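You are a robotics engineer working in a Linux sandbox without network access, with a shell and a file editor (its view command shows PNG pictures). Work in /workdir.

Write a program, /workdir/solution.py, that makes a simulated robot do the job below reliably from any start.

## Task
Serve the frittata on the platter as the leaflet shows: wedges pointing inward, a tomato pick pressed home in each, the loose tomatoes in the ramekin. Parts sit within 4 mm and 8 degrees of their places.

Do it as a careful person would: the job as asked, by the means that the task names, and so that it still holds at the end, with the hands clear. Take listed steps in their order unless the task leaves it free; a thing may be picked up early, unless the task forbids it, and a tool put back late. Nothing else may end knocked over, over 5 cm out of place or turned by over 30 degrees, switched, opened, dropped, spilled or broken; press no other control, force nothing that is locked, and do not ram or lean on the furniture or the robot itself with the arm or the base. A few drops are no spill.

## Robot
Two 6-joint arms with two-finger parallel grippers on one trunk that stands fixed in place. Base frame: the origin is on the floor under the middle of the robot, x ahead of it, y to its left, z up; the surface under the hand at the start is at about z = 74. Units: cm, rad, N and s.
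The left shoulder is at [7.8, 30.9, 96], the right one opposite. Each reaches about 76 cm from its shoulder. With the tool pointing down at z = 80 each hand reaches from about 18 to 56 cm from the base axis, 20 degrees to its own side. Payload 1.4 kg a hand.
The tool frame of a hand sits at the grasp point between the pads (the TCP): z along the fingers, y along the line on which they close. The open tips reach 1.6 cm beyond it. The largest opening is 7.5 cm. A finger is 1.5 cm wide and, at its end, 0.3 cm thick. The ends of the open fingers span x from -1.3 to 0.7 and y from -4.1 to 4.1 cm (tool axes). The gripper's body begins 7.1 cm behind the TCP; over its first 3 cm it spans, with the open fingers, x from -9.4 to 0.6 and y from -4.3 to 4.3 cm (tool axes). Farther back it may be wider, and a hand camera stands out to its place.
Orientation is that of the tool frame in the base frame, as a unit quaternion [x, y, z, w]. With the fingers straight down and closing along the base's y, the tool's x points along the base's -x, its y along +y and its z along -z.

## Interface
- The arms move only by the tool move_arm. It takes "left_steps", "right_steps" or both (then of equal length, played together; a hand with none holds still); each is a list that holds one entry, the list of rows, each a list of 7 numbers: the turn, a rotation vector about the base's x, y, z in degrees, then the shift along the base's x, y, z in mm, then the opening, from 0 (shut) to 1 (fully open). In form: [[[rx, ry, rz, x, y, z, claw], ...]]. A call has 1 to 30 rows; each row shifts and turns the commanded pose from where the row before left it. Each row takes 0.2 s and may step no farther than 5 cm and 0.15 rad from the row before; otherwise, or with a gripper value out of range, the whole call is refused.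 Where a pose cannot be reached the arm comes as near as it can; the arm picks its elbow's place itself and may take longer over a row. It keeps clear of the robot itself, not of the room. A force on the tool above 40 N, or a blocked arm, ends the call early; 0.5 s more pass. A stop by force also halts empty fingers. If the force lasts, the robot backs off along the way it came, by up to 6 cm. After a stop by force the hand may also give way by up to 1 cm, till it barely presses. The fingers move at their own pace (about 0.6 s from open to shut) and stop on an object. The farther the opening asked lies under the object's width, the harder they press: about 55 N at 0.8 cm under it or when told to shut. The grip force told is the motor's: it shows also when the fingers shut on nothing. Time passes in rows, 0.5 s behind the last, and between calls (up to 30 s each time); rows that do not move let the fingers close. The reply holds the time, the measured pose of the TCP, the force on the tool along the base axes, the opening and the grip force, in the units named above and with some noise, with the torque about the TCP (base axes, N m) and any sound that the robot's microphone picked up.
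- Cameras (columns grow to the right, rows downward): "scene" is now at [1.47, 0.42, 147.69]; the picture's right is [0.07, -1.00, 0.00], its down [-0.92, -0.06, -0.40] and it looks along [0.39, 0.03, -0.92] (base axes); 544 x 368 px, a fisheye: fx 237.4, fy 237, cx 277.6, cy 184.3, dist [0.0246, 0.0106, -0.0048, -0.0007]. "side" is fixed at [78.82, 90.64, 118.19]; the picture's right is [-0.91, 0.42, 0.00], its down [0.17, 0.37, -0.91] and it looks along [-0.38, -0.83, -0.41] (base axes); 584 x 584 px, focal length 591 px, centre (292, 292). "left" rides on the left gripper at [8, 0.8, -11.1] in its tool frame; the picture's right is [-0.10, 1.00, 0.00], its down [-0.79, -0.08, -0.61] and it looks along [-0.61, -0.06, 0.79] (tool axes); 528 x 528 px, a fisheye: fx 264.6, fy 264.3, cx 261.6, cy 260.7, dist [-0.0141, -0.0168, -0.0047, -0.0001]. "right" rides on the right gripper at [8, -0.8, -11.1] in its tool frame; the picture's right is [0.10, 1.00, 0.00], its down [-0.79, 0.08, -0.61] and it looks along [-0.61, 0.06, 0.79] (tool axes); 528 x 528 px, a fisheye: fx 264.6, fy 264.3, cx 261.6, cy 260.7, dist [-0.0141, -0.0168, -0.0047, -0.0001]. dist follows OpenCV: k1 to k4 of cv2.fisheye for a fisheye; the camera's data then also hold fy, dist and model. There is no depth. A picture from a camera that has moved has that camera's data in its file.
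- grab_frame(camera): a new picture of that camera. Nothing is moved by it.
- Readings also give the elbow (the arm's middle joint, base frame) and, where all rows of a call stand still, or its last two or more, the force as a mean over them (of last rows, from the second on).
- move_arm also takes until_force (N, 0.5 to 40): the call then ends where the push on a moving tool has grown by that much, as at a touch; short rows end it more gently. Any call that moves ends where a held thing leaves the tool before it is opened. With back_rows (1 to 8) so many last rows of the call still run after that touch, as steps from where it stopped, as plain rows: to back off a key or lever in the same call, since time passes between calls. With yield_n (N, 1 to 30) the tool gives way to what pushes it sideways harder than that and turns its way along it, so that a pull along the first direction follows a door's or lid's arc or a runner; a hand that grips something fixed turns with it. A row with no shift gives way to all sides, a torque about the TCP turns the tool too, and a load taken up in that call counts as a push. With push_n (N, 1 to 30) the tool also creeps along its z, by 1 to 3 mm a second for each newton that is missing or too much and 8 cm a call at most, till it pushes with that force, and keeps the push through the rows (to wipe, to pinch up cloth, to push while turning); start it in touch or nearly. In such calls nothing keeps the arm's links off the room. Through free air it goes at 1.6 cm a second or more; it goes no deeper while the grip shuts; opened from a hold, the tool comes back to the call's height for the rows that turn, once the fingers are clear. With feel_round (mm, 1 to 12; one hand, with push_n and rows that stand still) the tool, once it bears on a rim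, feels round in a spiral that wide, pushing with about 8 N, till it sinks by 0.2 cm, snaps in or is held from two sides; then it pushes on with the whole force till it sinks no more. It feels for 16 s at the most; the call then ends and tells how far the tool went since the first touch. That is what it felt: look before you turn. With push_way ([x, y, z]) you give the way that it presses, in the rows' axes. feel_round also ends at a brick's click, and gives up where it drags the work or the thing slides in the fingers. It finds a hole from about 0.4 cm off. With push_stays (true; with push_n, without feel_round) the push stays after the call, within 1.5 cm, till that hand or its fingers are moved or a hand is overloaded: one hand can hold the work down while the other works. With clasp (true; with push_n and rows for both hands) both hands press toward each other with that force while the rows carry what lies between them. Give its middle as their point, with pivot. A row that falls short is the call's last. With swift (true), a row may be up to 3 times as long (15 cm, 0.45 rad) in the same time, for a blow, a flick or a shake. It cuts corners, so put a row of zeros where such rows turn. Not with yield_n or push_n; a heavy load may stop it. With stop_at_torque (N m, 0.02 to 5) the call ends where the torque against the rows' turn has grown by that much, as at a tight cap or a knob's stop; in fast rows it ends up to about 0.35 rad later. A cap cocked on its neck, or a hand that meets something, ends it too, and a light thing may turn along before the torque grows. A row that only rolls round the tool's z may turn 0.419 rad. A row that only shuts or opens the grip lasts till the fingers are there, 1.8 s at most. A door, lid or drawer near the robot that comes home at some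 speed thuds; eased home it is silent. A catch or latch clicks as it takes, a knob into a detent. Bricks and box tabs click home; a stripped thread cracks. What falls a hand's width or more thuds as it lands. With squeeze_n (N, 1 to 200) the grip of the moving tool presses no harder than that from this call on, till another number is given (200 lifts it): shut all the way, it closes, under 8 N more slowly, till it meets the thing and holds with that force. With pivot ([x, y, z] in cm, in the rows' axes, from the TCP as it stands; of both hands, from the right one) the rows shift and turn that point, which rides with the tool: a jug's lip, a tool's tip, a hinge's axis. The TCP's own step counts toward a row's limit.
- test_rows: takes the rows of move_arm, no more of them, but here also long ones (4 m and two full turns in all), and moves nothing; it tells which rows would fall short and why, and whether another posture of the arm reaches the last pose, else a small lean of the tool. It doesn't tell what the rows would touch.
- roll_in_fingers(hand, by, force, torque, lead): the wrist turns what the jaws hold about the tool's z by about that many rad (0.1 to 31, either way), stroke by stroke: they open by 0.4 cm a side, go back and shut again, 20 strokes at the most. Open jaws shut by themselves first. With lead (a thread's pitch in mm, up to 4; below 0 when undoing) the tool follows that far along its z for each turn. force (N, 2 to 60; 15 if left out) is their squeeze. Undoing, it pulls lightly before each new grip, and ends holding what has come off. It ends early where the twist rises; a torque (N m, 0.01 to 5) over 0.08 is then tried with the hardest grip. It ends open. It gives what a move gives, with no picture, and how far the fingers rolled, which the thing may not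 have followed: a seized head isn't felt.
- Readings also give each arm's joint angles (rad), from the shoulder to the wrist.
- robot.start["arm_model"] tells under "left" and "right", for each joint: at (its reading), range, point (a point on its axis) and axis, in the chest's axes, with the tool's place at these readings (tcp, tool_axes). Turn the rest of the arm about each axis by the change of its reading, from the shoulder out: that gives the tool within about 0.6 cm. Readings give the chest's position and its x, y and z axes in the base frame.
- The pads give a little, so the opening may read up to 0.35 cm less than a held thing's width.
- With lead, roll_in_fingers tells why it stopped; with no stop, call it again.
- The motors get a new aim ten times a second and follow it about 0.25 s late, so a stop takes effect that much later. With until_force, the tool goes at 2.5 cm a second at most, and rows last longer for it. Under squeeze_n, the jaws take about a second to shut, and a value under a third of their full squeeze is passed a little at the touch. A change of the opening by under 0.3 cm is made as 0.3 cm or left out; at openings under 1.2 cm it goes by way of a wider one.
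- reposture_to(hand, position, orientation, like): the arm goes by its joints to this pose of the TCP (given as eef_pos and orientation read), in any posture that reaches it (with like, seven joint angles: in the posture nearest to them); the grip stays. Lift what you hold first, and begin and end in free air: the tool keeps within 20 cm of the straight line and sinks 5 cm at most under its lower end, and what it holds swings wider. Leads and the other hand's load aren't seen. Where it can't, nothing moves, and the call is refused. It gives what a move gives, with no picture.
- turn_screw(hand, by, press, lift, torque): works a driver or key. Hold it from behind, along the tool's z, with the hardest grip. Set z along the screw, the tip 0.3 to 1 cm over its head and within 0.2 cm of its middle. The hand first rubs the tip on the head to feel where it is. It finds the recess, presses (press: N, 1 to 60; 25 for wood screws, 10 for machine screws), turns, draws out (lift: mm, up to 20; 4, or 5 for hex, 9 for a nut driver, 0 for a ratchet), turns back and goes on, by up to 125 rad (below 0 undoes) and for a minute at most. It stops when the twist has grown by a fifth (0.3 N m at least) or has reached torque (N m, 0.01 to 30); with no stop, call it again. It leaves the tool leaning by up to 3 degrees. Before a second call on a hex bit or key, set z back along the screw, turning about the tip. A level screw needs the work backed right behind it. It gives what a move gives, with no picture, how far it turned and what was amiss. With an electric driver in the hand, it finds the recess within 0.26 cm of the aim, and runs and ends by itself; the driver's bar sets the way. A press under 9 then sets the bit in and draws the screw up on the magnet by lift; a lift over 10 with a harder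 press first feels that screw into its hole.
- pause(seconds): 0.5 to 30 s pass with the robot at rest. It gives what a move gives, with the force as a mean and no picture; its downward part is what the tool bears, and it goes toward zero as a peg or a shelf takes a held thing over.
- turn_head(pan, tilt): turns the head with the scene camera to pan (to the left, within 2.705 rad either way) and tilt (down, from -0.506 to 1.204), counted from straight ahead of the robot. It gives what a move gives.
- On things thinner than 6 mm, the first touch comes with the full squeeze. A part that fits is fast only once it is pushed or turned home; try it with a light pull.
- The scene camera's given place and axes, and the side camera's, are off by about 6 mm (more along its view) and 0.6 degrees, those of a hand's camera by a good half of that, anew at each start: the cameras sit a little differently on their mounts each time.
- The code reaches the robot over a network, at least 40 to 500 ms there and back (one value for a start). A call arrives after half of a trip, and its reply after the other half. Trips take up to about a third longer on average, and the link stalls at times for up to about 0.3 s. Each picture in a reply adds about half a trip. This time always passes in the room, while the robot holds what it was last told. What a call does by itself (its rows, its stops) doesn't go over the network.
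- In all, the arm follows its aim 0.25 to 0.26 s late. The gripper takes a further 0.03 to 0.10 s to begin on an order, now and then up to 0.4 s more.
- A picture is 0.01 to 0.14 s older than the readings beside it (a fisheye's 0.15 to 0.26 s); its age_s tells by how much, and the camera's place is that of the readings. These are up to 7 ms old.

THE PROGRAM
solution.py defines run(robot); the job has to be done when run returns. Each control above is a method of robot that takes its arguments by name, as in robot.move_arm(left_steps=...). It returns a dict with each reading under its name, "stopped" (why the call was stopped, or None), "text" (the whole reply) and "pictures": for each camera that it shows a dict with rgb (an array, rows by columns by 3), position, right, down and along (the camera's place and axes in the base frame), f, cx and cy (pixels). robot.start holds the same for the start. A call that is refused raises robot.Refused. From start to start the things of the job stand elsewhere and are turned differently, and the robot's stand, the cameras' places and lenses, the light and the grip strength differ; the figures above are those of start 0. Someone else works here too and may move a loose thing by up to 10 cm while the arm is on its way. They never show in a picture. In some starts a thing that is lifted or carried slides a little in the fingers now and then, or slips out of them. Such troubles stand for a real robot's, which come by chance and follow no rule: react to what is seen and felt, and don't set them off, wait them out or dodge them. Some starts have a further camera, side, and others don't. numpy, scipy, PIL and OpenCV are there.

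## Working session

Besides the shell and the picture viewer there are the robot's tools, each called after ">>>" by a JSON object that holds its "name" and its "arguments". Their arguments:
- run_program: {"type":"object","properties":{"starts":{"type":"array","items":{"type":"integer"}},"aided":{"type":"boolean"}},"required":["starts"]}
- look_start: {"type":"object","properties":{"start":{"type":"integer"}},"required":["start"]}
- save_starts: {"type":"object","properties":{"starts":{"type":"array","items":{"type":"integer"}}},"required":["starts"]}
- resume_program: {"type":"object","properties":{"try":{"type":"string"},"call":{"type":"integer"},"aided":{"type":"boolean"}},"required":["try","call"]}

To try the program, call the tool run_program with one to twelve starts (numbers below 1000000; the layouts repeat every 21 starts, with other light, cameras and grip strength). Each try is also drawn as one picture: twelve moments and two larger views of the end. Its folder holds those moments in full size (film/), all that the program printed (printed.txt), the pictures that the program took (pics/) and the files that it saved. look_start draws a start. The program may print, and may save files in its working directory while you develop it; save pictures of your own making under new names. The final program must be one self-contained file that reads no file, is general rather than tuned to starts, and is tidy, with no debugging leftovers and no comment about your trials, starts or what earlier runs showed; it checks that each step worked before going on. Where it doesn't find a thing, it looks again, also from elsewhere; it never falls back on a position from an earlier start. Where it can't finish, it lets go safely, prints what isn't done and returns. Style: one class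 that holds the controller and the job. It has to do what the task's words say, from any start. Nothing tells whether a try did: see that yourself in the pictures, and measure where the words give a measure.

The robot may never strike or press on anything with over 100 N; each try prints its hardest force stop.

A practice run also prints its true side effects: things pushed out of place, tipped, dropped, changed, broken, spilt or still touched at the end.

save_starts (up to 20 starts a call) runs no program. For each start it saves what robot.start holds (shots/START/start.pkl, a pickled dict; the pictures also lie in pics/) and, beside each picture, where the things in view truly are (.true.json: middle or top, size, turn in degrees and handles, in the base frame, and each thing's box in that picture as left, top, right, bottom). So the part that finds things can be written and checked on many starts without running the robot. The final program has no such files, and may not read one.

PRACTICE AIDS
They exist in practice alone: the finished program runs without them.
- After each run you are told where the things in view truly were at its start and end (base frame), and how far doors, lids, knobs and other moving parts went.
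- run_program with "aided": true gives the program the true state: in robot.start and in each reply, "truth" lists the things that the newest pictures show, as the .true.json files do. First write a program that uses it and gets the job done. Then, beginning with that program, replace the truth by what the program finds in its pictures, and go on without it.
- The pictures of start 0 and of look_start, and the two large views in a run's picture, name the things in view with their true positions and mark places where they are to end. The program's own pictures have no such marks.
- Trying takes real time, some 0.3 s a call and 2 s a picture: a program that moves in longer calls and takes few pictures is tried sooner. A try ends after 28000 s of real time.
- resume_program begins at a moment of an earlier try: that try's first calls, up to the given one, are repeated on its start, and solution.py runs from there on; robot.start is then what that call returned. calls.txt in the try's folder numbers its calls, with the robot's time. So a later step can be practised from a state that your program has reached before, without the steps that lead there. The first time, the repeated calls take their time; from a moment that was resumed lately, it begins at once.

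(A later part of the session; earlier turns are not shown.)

```bash
cd /workdir; cat src/e_motion.py; cat dev/wrap_dev.py
```

```text
# ---------------------------------------------------------------- the controller and the job

HOME = {"left": pose(DOWNWARD, [28, 37, 97]), "right": pose(DOWNWARD, [28, -33, 97])}
# Postures of the survey: the TCP's place, then yaw, bank and tilt in degrees.
SURVEY = {
    "right": [(33, -33, 100, 15, -10, 35), (40, -9, 90, 15, 40, 45), (44, 2, 89, -25, -5, 40), (33, -22, 88, -40, 0, 0),
              (57, -27, 89, 0, -10, 30), (59, -31, 89, 5, -5, 20), (55, -11, 88, 75, 10, 40), (33, 1, 89, 70, -10, 15),
              (48, -33, 91, 70, -10, -25), (48, -22, 87, 110, 0, -20), (33, -34, 88, 50, -10, -15)],
    "left": [(37, 46, 92, 10, 5, 10), (42, 8, 88, 0, -15, 45), (42, 9, 89, 65, 0, -20), (38, 18, 87, 40, 0, -25),
             (57, 20, 90, -20, -35, 30), (54, 40, 98, 0, -5, 25), (49, 42, 93, -25, -20, 30), (30, 46, 92, 0, -30, 35),
             (41, 22, 89, -75, 40, 45), (54, 40, 90, -80, 15, -25), (48, -1, 95, -90, 20, 10)],
}
ORDER = ("ramekin", "tomato", "wedge", "pick")
PATIENCE = 14
MOST_STEPS = 120
GENTLY, SNUGLY, FIRMLY, NO_LIMIT = 3, 14, 21, 200
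# An order to close farther than this counts as one to shut, with the full squeeze.
LEAST_GAP = 0.17


def survey_poses(arm):
    return [pose(tool_rotation(*deg(row[3:])), row[:3]) for row in SURVEY[arm.name]]


class FrittataServer:
    """Drives both arms and does the job. A step that goes wrong raises RuntimeError and is tried anew."""

    def __init__(self, robot):
        self.robot, self.reply = robot, robot.start
        self.left, self.right = self.arms = [read_arm(robot.start, hand) for hand in HANDS]
        for arm in self.arms:
            arm.command = read_angles(arm, self.read_pose(arm))
            arm.seat = inverse(self.read_pose(arm)) @ camera_pose(robot.start["pictures"][arm.name])
            arm.rival = arm_spheres(self.other(arm), joint_angles(self.other(arm), HOME[self.other(arm).name]))
            arm.midlines = [0.0]
            arm.way, arm.claw, arm.load, arm.held, arm.grip = np.zeros(6), 1.0, None, None, 0.0
            arm.lag, arm.lag_doubt = np.r_[LAG_MEAN.ravel(), np.zeros(6)], np.diag(np.r_[LAG_SPREAD ** 2, np.diag(OFFSET_DOUBT)])
        self.take(robot.start)
        self.scene = Record(things=[], field=distance_field(unknown_heights()), lane=None)
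        self.platter, self.lost = None, []
        self.troubled, self.checked, self.failures, self.searches = False, False, Counter(), Counter()

    # ------------------------------------------------------------ readings and commands

    def read_pose(self, arm):
        return pose(Rotation.from_quat(self.reply[arm.name + "_orientation"]).as_matrix(), self.reply[arm.name + "_eef_pos"])

    def take(self, reply):
        self.reply = reply
        for arm in self.arms:
            arm.reading = read_angles(arm, self.read_pose(arm))
            arm.gap, arm.squeeze = reply[arm.name + "_finger_gap"], reply[arm.name + "_gripper_force"]

    def other(self, arm):
        return self.right if arm is self.left else self.left

    def send(self, arms, commands, **options):
        """Plays a list of commanded joint angles for each arm; tells whether all of it ran."""
        paths = [np.clip([arm.command, *path], np.maximum(arm.low, [-9, -9, 0.05, -9, -9, -9]) + 0.005,
                         arm.high - 0.005) for arm, path in zip(arms, commands)]
        coarse, times = [tool_pose(arm, path) for arm, path in zip(arms, paths)], [0]
        for i in range(len(paths[0]) - 1):
            twists = np.array([twist_to(poses[i], poses[i + 1]) for poses in coarse])
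            count = int(max(norm(twists[:, :3]).max() / 0.125, norm(twists[:, 3:]).max() / 4)) + 1
            times += list(i + np.arange(1, count + 1) / count)
        paths = [np.stack([np.interp(times, np.arange(len(path)), joint) for joint in path.T], -1) for path in paths]
        for first in range(0, len(times) - 1, 30):
            rows = {}
            for arm, path in zip(arms, paths):
                poses = tool_pose(arm, np.vstack([arm.command, path[first + 1:first + 31]]))
                rows[arm.name + "_steps"] = [[np.r_[np.degrees(step[:3]), 10 * step[3:], arm.claw].tolist()
                                              for step in map(twist_to, poses, poses[1:])]]
            self.take(self.robot.move_arm(**rows, **options))
            short = re.search(r"out of reach.*?row (\d+)", self.reply["text"])
            for arm, path in zip(arms, paths):
                arm.command = path[first:first + 31][int(short[1]) if short else -1]
                arm.lag_doubt[24:, 24:] += OFFSET_DOUBT * bool(short)
            if self.reply["stopped"]:
                self.take_stop()
            if self.reply["stopped"] or short:
                return False
        return True

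    def take_stop(self):
        """After a stop the robot counts its rows from where the hands are."""
        for arm in self.arms:
            arm.command, arm.lag[24:] = arm.reading, 0
            arm.lag_doubt[24:], arm.lag_doubt[:, 24:] = 0, 0
            arm.lag_doubt[24:, 24:] = OFFSET_DOUBT
            if arm.load and "(%s hand): the held thing left" % arm.name in self.reply["stopped"]:
                self.lose_load(arm)

    def follow(self, arms, paths, touching=False, **options):
        """Leads the arms through true joint angles, with commands that allow for their flaws and their friction.

        At the end the joints are eased, or else the next jolt would make them slip on.
        """
        commands, ways = [], []
        for arm, path in zip(arms, paths):
            at, way, steps = true_angles(arm), np.zeros(6), []
            for goal in path:
                moving = (np.abs(goal - at) > 0.002) | (way * (goal - at) > 0)
                way, at = np.where(moving, np.sign(goal - at), way), np.where(moving, goal, at)
                reading, flank = at, np.where(way, way, arm.way)
                for _ in range(2):
                    reading = reading + at - true_angles(arm, reading, flank)
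                steps.append(command_for(arm, reading, np.where(way, way, REST_DRIVE * flank)))
            commands.append(steps + steps[-1:] * 3 + [command_for(arm, reading, REST_DRIVE * flank)])
            ways.append(way)
        arrived = self.send(arms, commands, **options)
        for arm, way, steps in zip(arms, ways, commands):
            arm.way = np.where(way, way, arm.way)
            if arrived and not touching and way.any():
                self.learn_lag(arm, steps[-2], way)
        if not arrived:
            raise RuntimeError(self.reply["stopped"] or "a pose was out of reach")

    @staticmethod
    def learn_lag(arm, command, way):
        """A Kalman step on how far the joints that moved trail their command."""
        terms = lag_terms(arm, arm.reading, way)[way != 0]
        surprise = (command - arm.reading)[way != 0] * 1e3 - terms @ arm.lag
        arm.lag_doubt[24:, 24:] += np.diag([0.02] * 3 + [0.3] * 3)
        spread = terms @ arm.lag_doubt @ terms.T + 6 * np.eye(len(terms))
        if surprise @ np.linalg.solve(spread, surprise) > 60:
            # In a small step the hand has met something; in a large one the commanded pose is not what it was taken for.
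            if not way.all():
                return
            arm.lag_doubt[24:, 24:] += np.diag([20] * 3 + [50] * 3) ** 2
            spread = terms @ arm.lag_doubt @ terms.T + 6 * np.eye(len(terms))
        gain = arm.lag_doubt @ terms.T @ np.linalg.inv(spread)
        arm.lag += gain @ surprise
        arm.lag_doubt -= gain @ terms @ arm.lag_doubt

    def fingers(self, arm, gap, squeeze=NO_LIMIT):
        arm.claw = min(gap / FULL_GAP, 1.0)
        for _ in range(1 if gap else 2):
            self.send([arm], [[arm.command]], squeeze_n=squeeze)

    def close_on(self, arm, width):
        """Closes the fingers by position until they press lightly; tells whether they did so near this width.

        A mere limit on the squeeze can be passed at the touch, by enough to dent food.
        """
        margin, aim = 0.2 + 0.2 * width, width - 0.03
        while True:
            # The fingers go by whole millimetres, and by three more if that leaves them short of the order.
            self.fingers(arm, max(arm.gap - round(arm.gap - aim, 1) + 0.02, LEAST_GAP))
            aim = min(aim, arm.gap) - max(0.04 * width, 0.09)
            if arm.squeeze > 1.1 or aim < width - margin:
                return arm.squeeze > 1.1 and abs(arm.gap - width) < margin
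            # Their least step would squash a tomato, so they take a new run for the next millimetre.
            self.fingers(arm, arm.gap + 0.5)

    def relax(self, arms):
        """Takes the push out of arms that were sent farther than they got."""
        self.send(arms, [[command_for(arm, arm.reading, REST_DRIVE * arm.way)] * 2 for arm in arms])

    # ------------------------------------------------------------ moves

    def swing(self, arm, *stations):
        """Goes through postures by the joints. What a picture told of the hand's own place holds only nearby."""
        if np.abs(stations[-1] - arm.reading).max() > 0.4:
            arm.slack = np.zeros(6)
        path, pace = [true_angles(arm)], 0.06 if arm.load else 0.09
        for station in stations:
            start = path[-1]
            path += [start + t * (station - start) for t in eased(int(4 + np.abs(station - start).max() / pace))]
        self.follow([arm], [path[1:]])

    def line(self, arm, goal, pace=1.2, **options):
        """Leads the tool straight to a pose."""
        start = true_pose(arm)
        twist = twist_to(start, goal)
        count = int(max(6, 2 + norm(twist[3:]) / pace, 2 + norm(twist[:3]) / 0.06))
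        self.follow([arm], [joint_angles(arm, np.array([nudged(start, t * twist) for t in eased(count)]))], **options)

    def settle(self, arm, goal, tolerance=0.12, point=PAD, tries=4, **options):
        """Brings a point of the tool to where it is in this pose, with less heed to its height."""
        for _ in range(tries):
            q = true_angles(arm)
            lack = norm((apply(goal, point) - apply(tool_pose(arm, q), point)) * [1, 1, 0.5])
            step = trim(arm, q, goal, point)
            if lack < tolerance or not step.any():
                return
            if lack > 0.6:
                self.line(arm, goal, **options)
            else:
                self.follow([arm], [q + np.outer(eased(6), step)], **options)

    def descend(self, arm, goal, height=1.6):
        self.settle(arm, backed(goal, height), 0.2, tries=2)
        self.settle(arm, goal)

    def rise(self, arm):
        self.line(arm, raised(arm, true_pose(arm), HOVER), touching=True)

    def hover(self, arm, goal):
        self.travel(arm, joint_angles(arm, raised(arm, goal, HOVER)))

    def travel(self, arm, goal, meeting=False):
        """Goes to a posture by a way that keeps clear of everything; the other arm makes way."""
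        start, other = true_angles(arm), self.other(arm)
        stations = plan_way(self.scene, arm, start, goal, arm.gap if arm.load else arm.claw * FULL_GAP)
        between = apart(arm_spheres(arm, postures(start, stations)), arm_spheres(other, true_angles(other)))
        if not meeting and (between.min() < min(7, between[0] - 0.5) or between[-1] < 10):
            self.park(other)
        self.swing(arm, *stations)

    def park(self, arm):
        if norm(pos(true_pose(arm)) - pos(HOME[arm.name])) > 3:
            self.travel(arm, joint_angles(arm, HOME[arm.name]), meeting=True)


import pickle, copy, os, json, time, glob, traceback, sys
np.set_printoptions(precision=2, suppress=True, linewidth=220)
DBG = None
def dbg(*a):
    print(*a, file=DBG, flush=True)
class Counting:
    def __init__(s, robot, n): s.r, s.n, s.start, s.Refused, s.truth, s.clock = robot, n, robot.start, robot.Refused, [], 0
    def __getattr__(s, name):
        f = getattr(s.r, name)
        def call(**k):
            r = f(**k); s.n += 1; s.clock = r.get("clock", s.clock)
            if r.get("truth"): s.truth = r["truth"]
            for ln in r["text"].split("\n"):
                if name != "grab_frame" and not ln.startswith(('clock', 'left_', 'right_', 'chest', 'head pan', 'left joints allow', 'right joints allow', 'stops so far')): dbg('   TEXT', s.n, ln[:200])
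            return r
        return call
def yawd(T): return round(float(np.degrees(heading(T[:3, 0]))), 1)
class Dev(FrittataServer):
    def say(s, *a): dbg('[%d %.0fs]' % (s.robot.n, s.robot.clock), *a)
    def truth_of(s, t):
        m = [u for u in s.robot.truth if u['name'].split()[-1] == t.kind]
        if not m: return ''
        u = min(m, key=lambda u: norm(np.array(u['centre']) - pos(t.pose)))
        return 'true %s %s/%s' % (u['centre'], u['yaw'], u['tilt'])
    def overlay(s, view, tag):
        k = 1.5; im = cv2.resize((255 * (view.rgb[..., ::-1] / 255.) ** .75).astype(np.uint8), None, fx=k, fy=k, interpolation=cv2.INTER_CUBIC)
        for t in s.scene.things + [a.load for a in s.arms if a.load]:
            for part in t.parts:
                P, _ = outline(part, apply(inverse(t.pose), pos(view.eye)))
                for p in project(view, apply(t.pose, P))[::2]: cv2.circle(im, tuple(np.int32((p.clip(-999, 2000) * k - .5) * 16)), 12, (255, 255, 0), -1, cv2.LINE_AA, 4)
        os.makedirs('ov', exist_ok=True); cv2.imwrite('ov/%04d_%s.jpg' % (s.robot.n, tag), im)
    def observe(s, arm, focus=(), loose=(), *a, **k):
        before = [t.pose for t in focus]; held = arm.held; s.seen = None
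        state = copy.deepcopy(dict(arms=s.arms, things=s.scene.things, focus=focus, loose=loose, platter=s.platter))
        try: return super().observe(arm, focus, loose, *a, **k)
        finally:
            v = s.seen; s.overlay(v, arm.name[0])
            os.makedirs('obs', exist_ok=True); pickle.dump((state, arm.name, s.pic, s.robot.truth), open('obs/%04d.pkl' % s.robot.n, 'wb'))
            s.say('  obs', arm.name[0], 'slack', v.slack * 1e3, *['| %s %s %s d%s m%.2f/%d %s' % (t.kind, pos(t.pose), yawd(t.pose), twist_to(b, t.pose) * [57, 57, 57, 1, 1, 1], t.match, t.due, s.truth_of(t)) for t, b in zip(focus, before)],
                  *(['| HELD %s at %s d%s m%.2f/%d b%.0f %s' % (pos(arm.held), pos(true_pose(arm) @ arm.held), twist_to(held, arm.held) * [57, 57, 57, 1, 1, 1], arm.load.match, arm.load.due, np.degrees(tip_angle(arm.held)), s.truth_of(arm.load))] if arm.load else []))
    def inspect(s, arm, thing, *a):
        b = thing.pose; s.views = []; s.pics = []; state = copy.deepcopy(dict(arms=s.arms, things=s.scene.things, platter=s.platter, thing=thing))
        try: super().inspect(arm, thing, *a)
        finally:
            os.makedirs('ins', exist_ok=True); pickle.dump((state, arm.name, s.pics, [v.way for v in s.views], s.robot.truth), open('ins/%04d.pkl' % s.robot.n, 'wb'))
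            for i, v in enumerate(s.views): s.overlay(v, 'i%d' % i)
            L = inverse(s.platter.pose) @ thing.pose; k = (np.floor(heading(pos(L)) / SECTOR) + .5) * SECTOR
            s.say('  INSPECT', thing.kind, 'd', twist_to(b, thing.pose) * [57, 57, 57, 1, 1, 1], 'm%.2f/%d' % (thing.match, thing.due), 'local', pos(L) @ about(2, k) - [9.08, 0, 2.1] if thing.kind == 'wedge' else pos(L), '%.0f' % np.degrees(wrap(heading(L[:3, 0]) - k)), 'platter', pos(s.platter.pose), yawd(s.platter.pose), 'elev', [round(np.degrees(np.arcsin(unit(pos(v.eye) - pos(thing.pose))[2]))) for v in s.views]); s.views = []
    def sight_pick(s, arm):
        b = arm.held; s.views = []; s.pics = []; state = copy.deepcopy(dict(arms=s.arms, things=s.scene.things))
        try: super().sight_pick(arm)
        finally:
            arm.load.pose = s.views[0].tool @ arm.held; v = s.views[1]; v.slack = v.arm.slack; v.tool, v.eye = mounted(v, v.arm.flaws)
            for i, v in enumerate(s.views): s.overlay(v, 's%d' % i)
            os.makedirs('two', exist_ok=True); pickle.dump((state, s.pics, s.robot.truth), open('two/%04d.pkl' % s.robot.n, 'wb'))
            s.say('  SIGHT', pos(arm.held), 'b%.0f->%.0f' % tuple(np.degrees([tip_angle(b), tip_angle(arm.held)])), 'y%.2f' % arm.held[1, 2], 'at', pos(arm.load.pose), 'tilt %.0f' % np.degrees(np.arccos(arm.load.pose[2, 2])), s.truth_of(arm.load), 'hs', v.slack * 1e3)
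    def line(s, arm, goal, *a, **k):
        super().line(arm, goal, *a, **k)
        if arm.load and arm.load.kind == 'pick': s.say('  line lack', pos(goal @ arm.held) - pos(true_pose(arm) @ arm.held), s.reply[arm.name + '_ft_force'])
    def look(s, arm):
        s.pic = s.robot.grab_frame(camera=arm.name)["pictures"][arm.name]; s.pics = getattr(s, 'pics', [])[-4:] + [s.pic]; s.seen = make_view(s.pic, arm, s.other(arm)); arm.reading = s.seen.reading; s.views = getattr(s, 'views', [])[-4:] + [s.seen]; return s.seen
    def follow(s, arms, paths, touching=False, **k):
        pre = [dict(hand=a.name, n=s.robot.n, q0=a.reading, c0=a.command, w0=a.way, t0=true_angles(a), goal=np.array(p)[-1], rows=len(p), touching=touching) for a, p in zip(arms, paths)]
        try: super().follow(arms, paths, touching, **k)
        finally:
            with open('follow.pkl', 'ab') as f:
                for a, d in zip(arms, pre): pickle.dump(dict(d, q1=a.reading, c1=a.command, w1=a.way, t1=true_angles(a), F=s.reply[a.name + '_ft_force'], loads=joint_loads(a, a.reading)), f)
    def send(s, arms, commands, **k):
        r = super().send(arms, commands, **k)
        if getattr(s, 'pressing', 0): a = arms[0]; s.say('  press', s.reply[a.name + '_ft_force'], apply(true_pose(a), pos(a.held)))
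        if getattr(s, 'verbose', 0):
            a = arms[0]; J = jacobian(a, a.reading, FINGERTIP); dq = a.command - a.reading
            s.say('   send', a.name[0], apply(true_pose(a), FINGERTIP), 'dq', dq * 1e3, 'F', np.linalg.lstsq(J[:3].T, dq * STIFFNESS, rcond=None)[0], s.reply[a.name + '_ft_force'], a.gap)
        return r
    def settle(s, arm, goal, *a, **k):
        n = s.robot.n; super().settle(arm, goal, *a, **k); p = a[1] if len(a) > 1 else PAD; s.say('  settle', arm.name[0], s.robot.n - n, apply(goal, p) - apply(true_pose(arm), p))
    def fingers(s, arm, gap, *a):
        super().fingers(arm, gap, *a); s.say('  fingers %.2f' % gap, *a, (arm.gap, arm.squeeze))
    def find_hole(s, arm, wedge):
        s.views = []
        try: super().find_hole(arm, wedge)
        finally:
            for i, v in enumerate(s.views): s.overlay(v, 'h%d' % i)
            s.say('  HOLE', [hole_depth(s.views, wedge.pose @ pose(about(0, a), np.zeros(3)), but(s.scene.things, wedge)) for a in FLIPS], wedge.hole_seen, wedge.pose[:3, 2], 'm%.2f' % wedge.match)
    def press_home(s, arm):
        s.pressing = True
        try: super().press_home(arm)
        finally: s.pressing = False
    def take_up(s, g):
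        R = rot(g.tool) @ DOWNWARD; bank = np.arcsin(R[2, 1]); yaw = heading(R[:, 1]) - np.pi / 2; m = (about(2, yaw) @ about(0, bank)).T @ R
        s.say('TAKE', g.arm.name, g.thing.kind, pos(g.thing.pose), 'gap %.1f cost %.1f' % (g.gap, g.cost), 'ybt', np.degrees([wrap(yaw), bank, np.arctan2(m[2, 0], m[0, 0])]).round(), 'at', apply(inverse(g.thing.pose) @ g.tool, PAD), 'I' * g.thing.inspected); return super().take_up(g)
    def choose_release(s, arm, places):
        r = super().choose_release(arm, places); s.say('  release', pos(r.frame), yawd(r.frame), 'gap %.1f cost %.1f' % (r.gap, r.cost)); return r
    def tr(s, tag=''):
        s.robot.grab_frame(camera='scene'); T = s.robot.truth; p = [u for u in T if 'platter' in u['name']][0]; a = np.radians(p['yaw'] + 90); out = []
        for u in T:
            d = np.array(u['centre']) - p['centre']
            if 'wedge' in u['name'] and norm(d[:2]) < 13:
                k = int(np.floor((heading(d) - a) / SECTOR)) % 6; mid = (k + .5) * SECTOR + a; out.append((k, *((d @ about(2, mid))[:2] - [9.08, 0]).round(1).tolist(), round(np.degrees(wrap(np.radians(u['yaw']) - mid)))))
        s.say('TR', tag, p['centre'], p['yaw'], sorted(out))
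    def save(s):
        for a in s.arms: a.seen = None
        d = {k: v for k, v in vars(s).items() if k not in ('robot', 'seen', 'pic', 'reply', 'views', 'pics')}; d['scene'] = Record(things=s.scene.things, field=None, lane=s.scene.lane); d['reply'] = {k: v for k, v in s.reply.items() if k != 'pictures'}
        if getattr(s, 'field_id', None) != id(s.scene.field):
            s.field_id = id(s.scene.field); s.field_file = d['field_file'] = os.path.abspath('field%d.npy' % s.robot.n); np.save(s.field_file, s.scene.field.astype(np.float16))
        os.makedirs('ck', exist_ok=True); pickle.dump((s.robot.n, d), open('ck/%04d.pkl' % s.robot.n, 'wb'))
for name in ('pivot', 'pierce', 'true_up', 'slide_platter', 'shove', 'seek', 'survey', 'recover', 'lay_aside', 'set_down', 'park'):
    def make(name):
        def f(s, *a, **k):
            s.say(name.upper()); return getattr(FrittataServer, name)(s, *a, **k)
        return f
    setattr(Dev, name, make(name))
def run(robot):
    global DBG
    DBG = open('dbg.txt', 'w'); cfg = json.load(open('/workdir/dev/cfg.json')); t0 = time.time()
    if robot.start['clock'] > 0.5:
        n, d = pickle.load(open(cfg['resume'], 'rb')); s = Dev.__new__(Dev); vars(s).update(d); s.robot = Counting(robot, n)
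        s.checked = False; s.searches = getattr(s, 'searches', Counter())
        s.scene.field = np.load(s.field_file).astype(np.float32); s.field_id = id(s.scene.field)
        for t in s.scene.things: t.parts = PIERCED_WEDGE if pierced(t) else SHAPES[t.kind]
        for t in s.scene.things: t.hole_seen = False; t.inspected = getattr(t, 'inspected', False)
        for a in s.arms: a.midlines = getattr(a, 'midlines', [0.0])
        for a in s.arms: a.rival = arm_spheres(s.other(a), joint_angles(s.other(a), HOME[s.other(a).name]))
        if n == 48: s.scene.lane = np.linspace(pos(s.platter.pose), workplace(s.scene, s.arms, s.platter), 12)
    else:
        s = Dev(Counting(robot, 0)); s.begin(); s.say('found', {k: len(s.all(k)) for k in COUNTS}, pos(s.platter.pose), yawd(s.platter.pose), s.scene.lane[-1])
    import builtins; old = builtins.print
    def both(*a, **k):
        if 'file' not in k: s.say('PRINT', *a)
        old(*a, **k)
    globals()['print'] = both
    try:
        if cfg.get('script'): exec(open(cfg["script"]).read(), dict(globals(), s=s))
        else:
            for i in range(cfg.get('steps', 200)):
                s.save(); s.say('STEP', i, {k: len(s.all(k, home=True)) for k in ORDER}, sum(map(pierced, s.scene.things)), 'real %.0f' % (time.time() - t0))
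                if not s.step(): break
                if sum(s.failures.values()) > cfg.get('fails', 99): break
            s.save(); [s.withdraw(a) for a in s.arms]; s.report(); s.tr('end')
        s.save()
    except Exception:
        dbg(traceback.format_exc()); old(traceback.format_exc()[-700:])
    old('calls', s.robot.n, [len(s.all(k, home=True)) for k in ORDER[:3]], sum(map(pierced, s.scene.things)), 'real %.0f' % (time.time() - t0))
```

```bash
cd /workdir; cat src/b_wfind.py
```

```text
# ---------------------------------------------------------------- finding things

CELL = 0.4
TURN_TIE = 0.02
MAP = np.stack(np.meshgrid(np.arange(20, 90, CELL), np.arange(-64, 74, CELL), [TABLE], indexing="ij"), -1)[:, :, 0]
EVERYWHERE = np.ones(MAP.shape[:2], bool)
COUNTS = {"platter": 1, "board": 1, "holder": 1, "tray": 1, "ramekin": 1, "tomato": 4, "wedge": 6, "pick": 6}
FIXTURES = ("platter", "board", "holder", "tray")
# The heights above the table at which the origin of a thing lies when it rests flat.
RESTS = {"ramekin": (0, FLOOR), "tomato": (1.19, 1.19 + FLOOR, 1.59 + FLOOR), "pick": (1.19,), "wedge": (1.3, 1.3 + FLOOR, 2.5)}
LEAST_MATCH = {"wedge": 0.72, "tomato": 0.7, "ramekin": 0.6}
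ON_ITS_SIDE = about(0, np.pi / 2) @ about(2, deg(15.6))
YAWS = about(2, deg(np.arange(0, 360, 10)))
# How a kind is searched for: the levels at which the views are merged, the heights of its origin, its rotations.
SEARCHES = {
    "platter": ((1.0,), (0,), YAWS[:1]), "ramekin": ((1.0, 2.6), (0,), YAWS[:1]), "board": ((1.1,), (0,), YAWS[:18]),
    "holder": ((2.3,), (0,), YAWS[:18]), "tray": ((0.5,), (0,), YAWS[:18]),
    "tomato": (np.arange(1.2, 6, 0.8), np.arange(1.2, 6, 0.8), YAWS[:1]),
    "wedge": ((0.7, 1.9, 3.1, 4.3), (1.3, 2.5), np.concatenate([YAWS, YAWS @ ON_ITS_SIDE])),
}


def tie(thing, tilt, yaw, aside, height, anchor=None):
    """Says how well the pose of a thing is known."""
    thing.anchor = thing.pose if anchor is None else anchor
    thing.hold = np.diag(np.array([tilt, tilt, yaw, aside, aside, height]) ** -2.0)
    return thing


def make_thing(kind, frame):
    thing = Record(kind=kind, parts=SHAPES[kind], pose=frame, match=0.0, shown=0, due=0, sides=0, tries=0,
                   home=False, inspected=False, hole_seen=False)
    return tie(thing, *{"wedge": (0.2, 0.3, 2, 0.8), "pick": (0.3, 0.3, 2, 0.8), "tomato": (0.01, 0.01, 2, 0.8),
                        "ramekin": (0.03, 0.01, 2, 0.4)}.get(kind, (0.002, 0.2, 3, 0.02)))


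def let_rest(thing, height=0.8):
    """Ties a thing to the surface under it if it seems to lie flat on it, and else loosely to its height."""
    rests = TABLE + np.array(RESTS.get(thing.kind, [0]))
    rest = rests[np.argmin(np.abs(rests - thing.pose[2, 3]))]
    rolls = thing.kind in ("tomato", "pick")
    if thing.kind == "pick":
        # Its knob lies on the table at the lowest.
        axis, slope = thing.pose[:3, 2], -0.26 - 0.3 * max(thing.pose[2, 3] - rests[0], 0)
        if axis[2] < slope:
            thing.pose = pose(turn_between(axis, polar(heading(axis)) + slope * UP) @ rot(thing.pose), pos(thing.pose))
    tilt, yaw = {"tomato": (0.001, 0.001), "ramekin": (0.05, 0.001), "platter": (0.05, 0.001)}.get(thing.kind, (0.3, 0.3))
    near = abs(rest - max(thing.pose[2, 3], rests[0])) < (0.4 if thing.kind == "ramekin" else 0.22)
    if near and (rolls or thing.pose[2, 2] > np.cos(deg(4))):
        level = rot(thing.pose) if rolls else about(2, heading(thing.pose[:3, 0]))
        return tie(thing, tilt if rolls else 0.003, yaw, 2, 0.03, pose(level, [*thing.pose[:2, 3], rest]))
    return tie(thing, tilt, yaw, 2, height)


def fall(thing):
    """How far a thing falls when it is let go."""
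    rests = TABLE + np.array(RESTS[thing.kind])
    return 0 if on_its_side(thing) else thing.pose[2, 3] - rests[rests < thing.pose[2, 3] + 0.3].max(initial=rests[0])


def table_colour(views):
    """The colour of the table in one camera; most of the near half of the map is bare."""
    colours = []
    for view in views:
        pixels, seen = in_sight(view, MAP[5:105:3, 50:290:3])
        colours.append(sample(view.colour, pixels[seen]))
    return np.median(np.concatenate(colours), 0)


def shares(views, points, tint, blockers=()):
    """The share of the views that show a tint at each point; near and steep views count most."""
    total, weights = 0, 1e-4
    for view in views:
        pixels, seen = in_sight(view, points, blockers)
        away, colour = points - pos(view.eye), sample(view.colour, pixels) - view.arm.table
        weight = seen * (np.abs(away[..., 2]) + 2) / norm(away) ** 2
        total, weights = total + weight * np.interp(colour @ TINTS[tint], RAMPS[tint], (0, 1)), weights + weight
    return total / weights


def likely_poses(layers, kind, rotations, heights):
    """Poses at which a shape fills a volume of shares, with little around it: clusters of rivals, best first."""
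    part = SHAPES[kind][0]
    steps = CELL * np.arange(-int(part.size / CELL) - 4, int(part.size / CELL) + 5)
    patch = np.stack(np.meshgrid(steps, steps, [0], indexing="ij"), -1)[:, :, 0]
    frames, scores = [], []
    for rotation, height in itertools.product(rotations, heights):
        local = np.array([patch + (level - height) * UP for level in layers]) @ rotation
        depth = (local @ part.planes[:, :3].T + part.planes[:, 3]).max(-1)
        inside, around = (depth < 0) & (depth > -3), (depth > 0.2) & (depth < 1.3)
        around &= (np.array(list(layers)) > height + (part.points @ rotation[2]).min())[:, None, None]
        if inside.any():
            kernels = inside / inside.sum() - 0.8 * around / around.sum()
            scores.append(sum(cv2.filter2D(share, -1, kernel, borderType=cv2.BORDER_CONSTANT) for share, kernel in zip(layers.values(), kernels)))
            frames.append(pose(rotation, height * UP))
    scores, frames = np.array(scores), np.array(frames)
    best = scores.max(0)
    tops = np.argwhere((best == ndimage.maximum_filter(best, 7)) & (best > 0.1))
    clusters = []
    for i, j in sorted(tops, key=lambda top: -best[tuple(top)]):
        window = np.s_[max(i - 5, 0):i + 6, max(j - 5, 0):j + 6]
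        local = scores[:, window[0], window[1]].reshape(len(frames), -1)
        rivals = []
        for k in np.argsort(-local.max(1)):
            frame = shifted(frames[k], MAP[window].reshape(-1, 3)[local[k].argmax()])
            if local[k].max() < 0.75 * best[i, j] or len(rivals) == 4:
                break
            if all(norm(twist_to(frame, rival) * [2, 2, 2, 0.6, 0.6, 1]) > 1 for rival in rivals):
                rivals.append(frame)
        clusters.append(rivals)
    return clusters


def pick_through(views, centre, blockers=()):
    """The pose of a pick with its tomato here that best explains the green around it, and how green that is."""
    yaw, rise = grid(deg(np.arange(0, 360, 10)), deg([-90, -65, -40, -15, 10, 35, 60, 90]))
    frames = pose(about(2, yaw) @ about(1, np.pi / 2 - rise), centre)
    slices = apply(frames, np.vstack([ring(1.1, -1.55, 12), ring(0.5, -1.8, 4)]))
    green = shares(views, slices, "green", [*blockers, (SHAPES["tomato"][0], frames[0])]).mean(-1)
    return frames[green.argmax()], green.max()


def fitted(views, kind, frames, others):
    """The thing that fits the views best, from these first guesses at its pose."""
    rivals = []
    for frame in frames:
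        rivals.append(make_thing(kind, frame))
        if kind in FIXTURES:
            adjust(views, rivals[-1:], (6, 4), others, reach=24)
        adjust(views, rivals[-1:], (4, 2, 1.2), others, reach=6)
        if rivals[-1].match > 0.8:
            break
    return max(rivals, key=lambda thing: thing.match * thing.shown ** 0.25)


def candidates(views, kind, known=(), area=EVERYWHERE):
    """Clusters of poses in an area of the map at which the views suggest a further thing of this kind."""
    (levels, heights, rotations), tint = SEARCHES[kind], SHAPES[kind][0].tint
    alike = [(part, frame) for part, frame in parts_of(known) if part.tint == tint]
    layers = {level: np.zeros(area.shape, np.float32) for level in levels}
    for level, layer in layers.items():
        layer[area] = shares(views, MAP[area] + level * UP, tint, alike)
    return likely_poses(layers, kind, rotations, heights)


def find_things(views, known, area=EVERYWHERE):
    """The things in the views that are not among the known ones."""
    things = list(known)
    for kinds in (("ramekin",), ("wedge",), ("board",), ("holder",), ("tray",), ("tomato", "pick")):
        clusters = candidates(views, kinds[0], things, area) if any(missing(things, kind) for kind in kinds) else []
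        for rivals in clusters[:40]:
            if any(missing(things, kind) for kind in kinds) and not taken(things, kinds[0], rivals[0]):
                thing = fitted(views, kinds[0], rivals, things)
                if "pick" in kinds:
                    frame, green = pick_through(views, pos(thing.pose), parts_of(things))
                    thing = fitted(views, "pick", [frame], things) if green > 0.35 else thing
                if missing(things, thing.kind) and plausible(views, thing, things):
                    thing.pose = let_rest(thing).anchor
                    things.append(thing)
    return things[len(known):]


def missing(things, kind):
    return COUNTS[kind] - sum(thing.kind == kind or (kind == "pick" and pierced(thing)) for thing in things)


def taken(things, kind, frame):
    """Whether a thing of this kind would lie in one of the things."""
    middle = apply(frame, [SHAPES[kind][0].middle])
    size, round_thing = SHAPES[kind][0].size, kind in ("tomato", "pick")
    return any(distance_to(thing, middle)[0] < (0.9 if round_thing else 0.2)
               or (thing.kind == kind and norm(pos(thing.pose) - pos(frame)) < 0.6 * size)
               for thing in things if round_thing or thing.kind not in ("tomato", "pick"))


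def plausible(views, thing, others):
    """Whether a fitted thing lies on the edges, is filled with its tint and has a place of its own."""
    part = thing.parts[0]
    inner = apply(thing.pose, part.middle + 0.75 * (part.points - part.middle))
    filled = shares(views, inner, part.tint, parts_of(others)).mean() if thing.kind in ("wedge", "tomato") else 1
    return (thing.match > LEAST_MATCH.get(thing.kind, 0.5) and thing.sides > 1 and filled > 0.55
            and -0.5 < apply(thing.pose, part.points)[:, 2].min() - TABLE < 4 and not taken(others, thing.kind, thing.pose))


def align_ribs(views, platter, others):
    """Turns the model of the platter onto its ribs, which show as light strips between dark lines. Faint ones tell only of a large turn."""
    turns = deg(np.arange(-31, 31.1, 0.5))
    rib, radius = grid(np.arange(6) * SECTOR, np.arange(6.0, 13.5))
    tops, aside = radius[:, None] * polar(turns[:, None] + rib) + 1.2 * UP, 0.4 * polar(turns[:, None] + rib + np.pi / 2)
    contrast = 0
    for view in views:
        pixels, seen = in_sight(view, apply(platter.pose, np.array([tops, tops + aside, tops - aside])), parts_of(others))
        middle, left, right = sample(view.colour, pixels)[..., 2]
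        contrast += (np.clip(2 * np.minimum(middle - left, middle - right), -0.1, 0.4) * seen.all(0)).sum(1)
    (found,), (strength,) = peaks(contrast[None], turns)
    if strength > 3 or (strength > 1 and abs(found) > deg(4.5)):
        platter.pose = platter.pose @ pose(about(2, found), np.zeros(3))


def hole_depth(views, frame, others):
    """How much darker than its surroundings the spot of the hole is on a wedge in this pose; 0 if no view shows it."""
    spots = HOLE + np.vstack([[0, 0, 0], ring(0.13, 0, 6)])[:, None] + np.vstack([[0, 0, 0], ring(0.55, 0, 8)])
    total, weights = 0, 0.02
    for view in views:
        pixels, seen = in_sight(view, apply(frame, spots), parts_of(others))
        light, away = sample(view.colour, pixels)[..., 2], pos(view.eye) - apply(frame, HOLE)
        weight = seen.all() * max(unit(away) @ frame[:3, 2] - 0.25, 0) * (20 / norm(away)) ** 2
        total, weights = total + weight * (np.percentile(light[:, 1:], 25, axis=1) - light[:, 0]).max(), weights + weight
    return total / weights


def among(thing, things):
    return any(thing is other for other in things)


def but(things, *left_out):
    return [thing for thing in things if not among(thing, left_out)]


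def hold_still(thing, loose, leeway=0.1):
    """Ties a thing to its pose, so that a single view moves it across the line of sight but not along it."""
    if loose:
        return let_rest(thing, min(4 * leeway, 0.8))
    if thing.kind in FIXTURES:
        return tie(thing, 0.001, 0.001, leeway, 0.01, let_rest(thing).anchor)
    return tie(thing, 0.2 * leeway, 0.2 * leeway, leeway, 0.05)


def pin_depth(thing, view):
    """Ties the turn of what is between a hand's pads and its distance from the camera; one picture may tell too little of them."""
    pad = apply(view.tool, PAD)
    sight = unit(pad - pos(view.eye))
    lever = np.r_[np.cross(pad - pos(thing.pose), sight), sight]
    thing.hold = thing.hold + np.outer(lever, lever) / 0.03 ** 2 + np.diag([1, 1, 1, 0, 0, 0]) / TURN_TIE ** 2
    return thing


def find_platter(views, things, arms):
    """Fits the platter and the arms' flaws to the views, where it was or else where they suggest; tells whether it is there."""
    known = [thing for thing in things if thing.kind == "platter"]
    for platter in known or [make_thing("platter", rivals[0]) for rivals in candidates(views, "platter")[:6]]:
        adjust(views, [platter], (6, 4, 2.5, 1.5), but(things, platter), reach=30, arms=arms)
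        if known or (platter.match > 0.45 and platter.sides > 3):
            things[:] = [platter, *but(things, platter)]
            return True
        for arm in arms:
            arm.flaws = arm.flaw_mean
        remount(views)
    return False


def make_out(views, things, arms):
    """Adds what the views show to the things; the better the things are known, the better the arms' flaws are."""
    for _ in range(4 if find_platter(views, things, arms) else 0):
        new = find_things(views, things)
        things += new
        rough = [thing for thing in things if thing.kind in FIXTURES[1:]]
        for widths in (2, 1.2, 1), (1,):
            adjust(views, [let_rest(thing) for thing in but(things, *rough)], widths, rough, arms=arms)
        adjust(views, rough, (3, 2, 1.2), but(things, *rough), reach=6)
        if not new or not any(missing(things, kind) for kind in COUNTS):
            break


def vanished(thing, things):
    """Whether the last fit of a known thing had it in sight and did not find it, or found one of the others."""
    if thing.kind not in FIXTURES and taken(but(things, thing), thing.kind, thing.pose):
        return True
    return thing.due > 16 and thing.match < 0.6 * LEAST_MATCH.get(thing.kind, 0.6)


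def clearly_seen(thing):
    return thing.shown > 14 and thing.match > 0.8 * LEAST_MATCH.get(thing.kind, 0.6)


def still_there(views, things):
    """Those of the things that the views show where they were."""
    for thing in things:
        adjust(views, [hold_still(thing, not thing.home)], (3, 1.5), but(things, thing), reach=6)
    return [thing for thing in things if not vanished(thing, things)]
```

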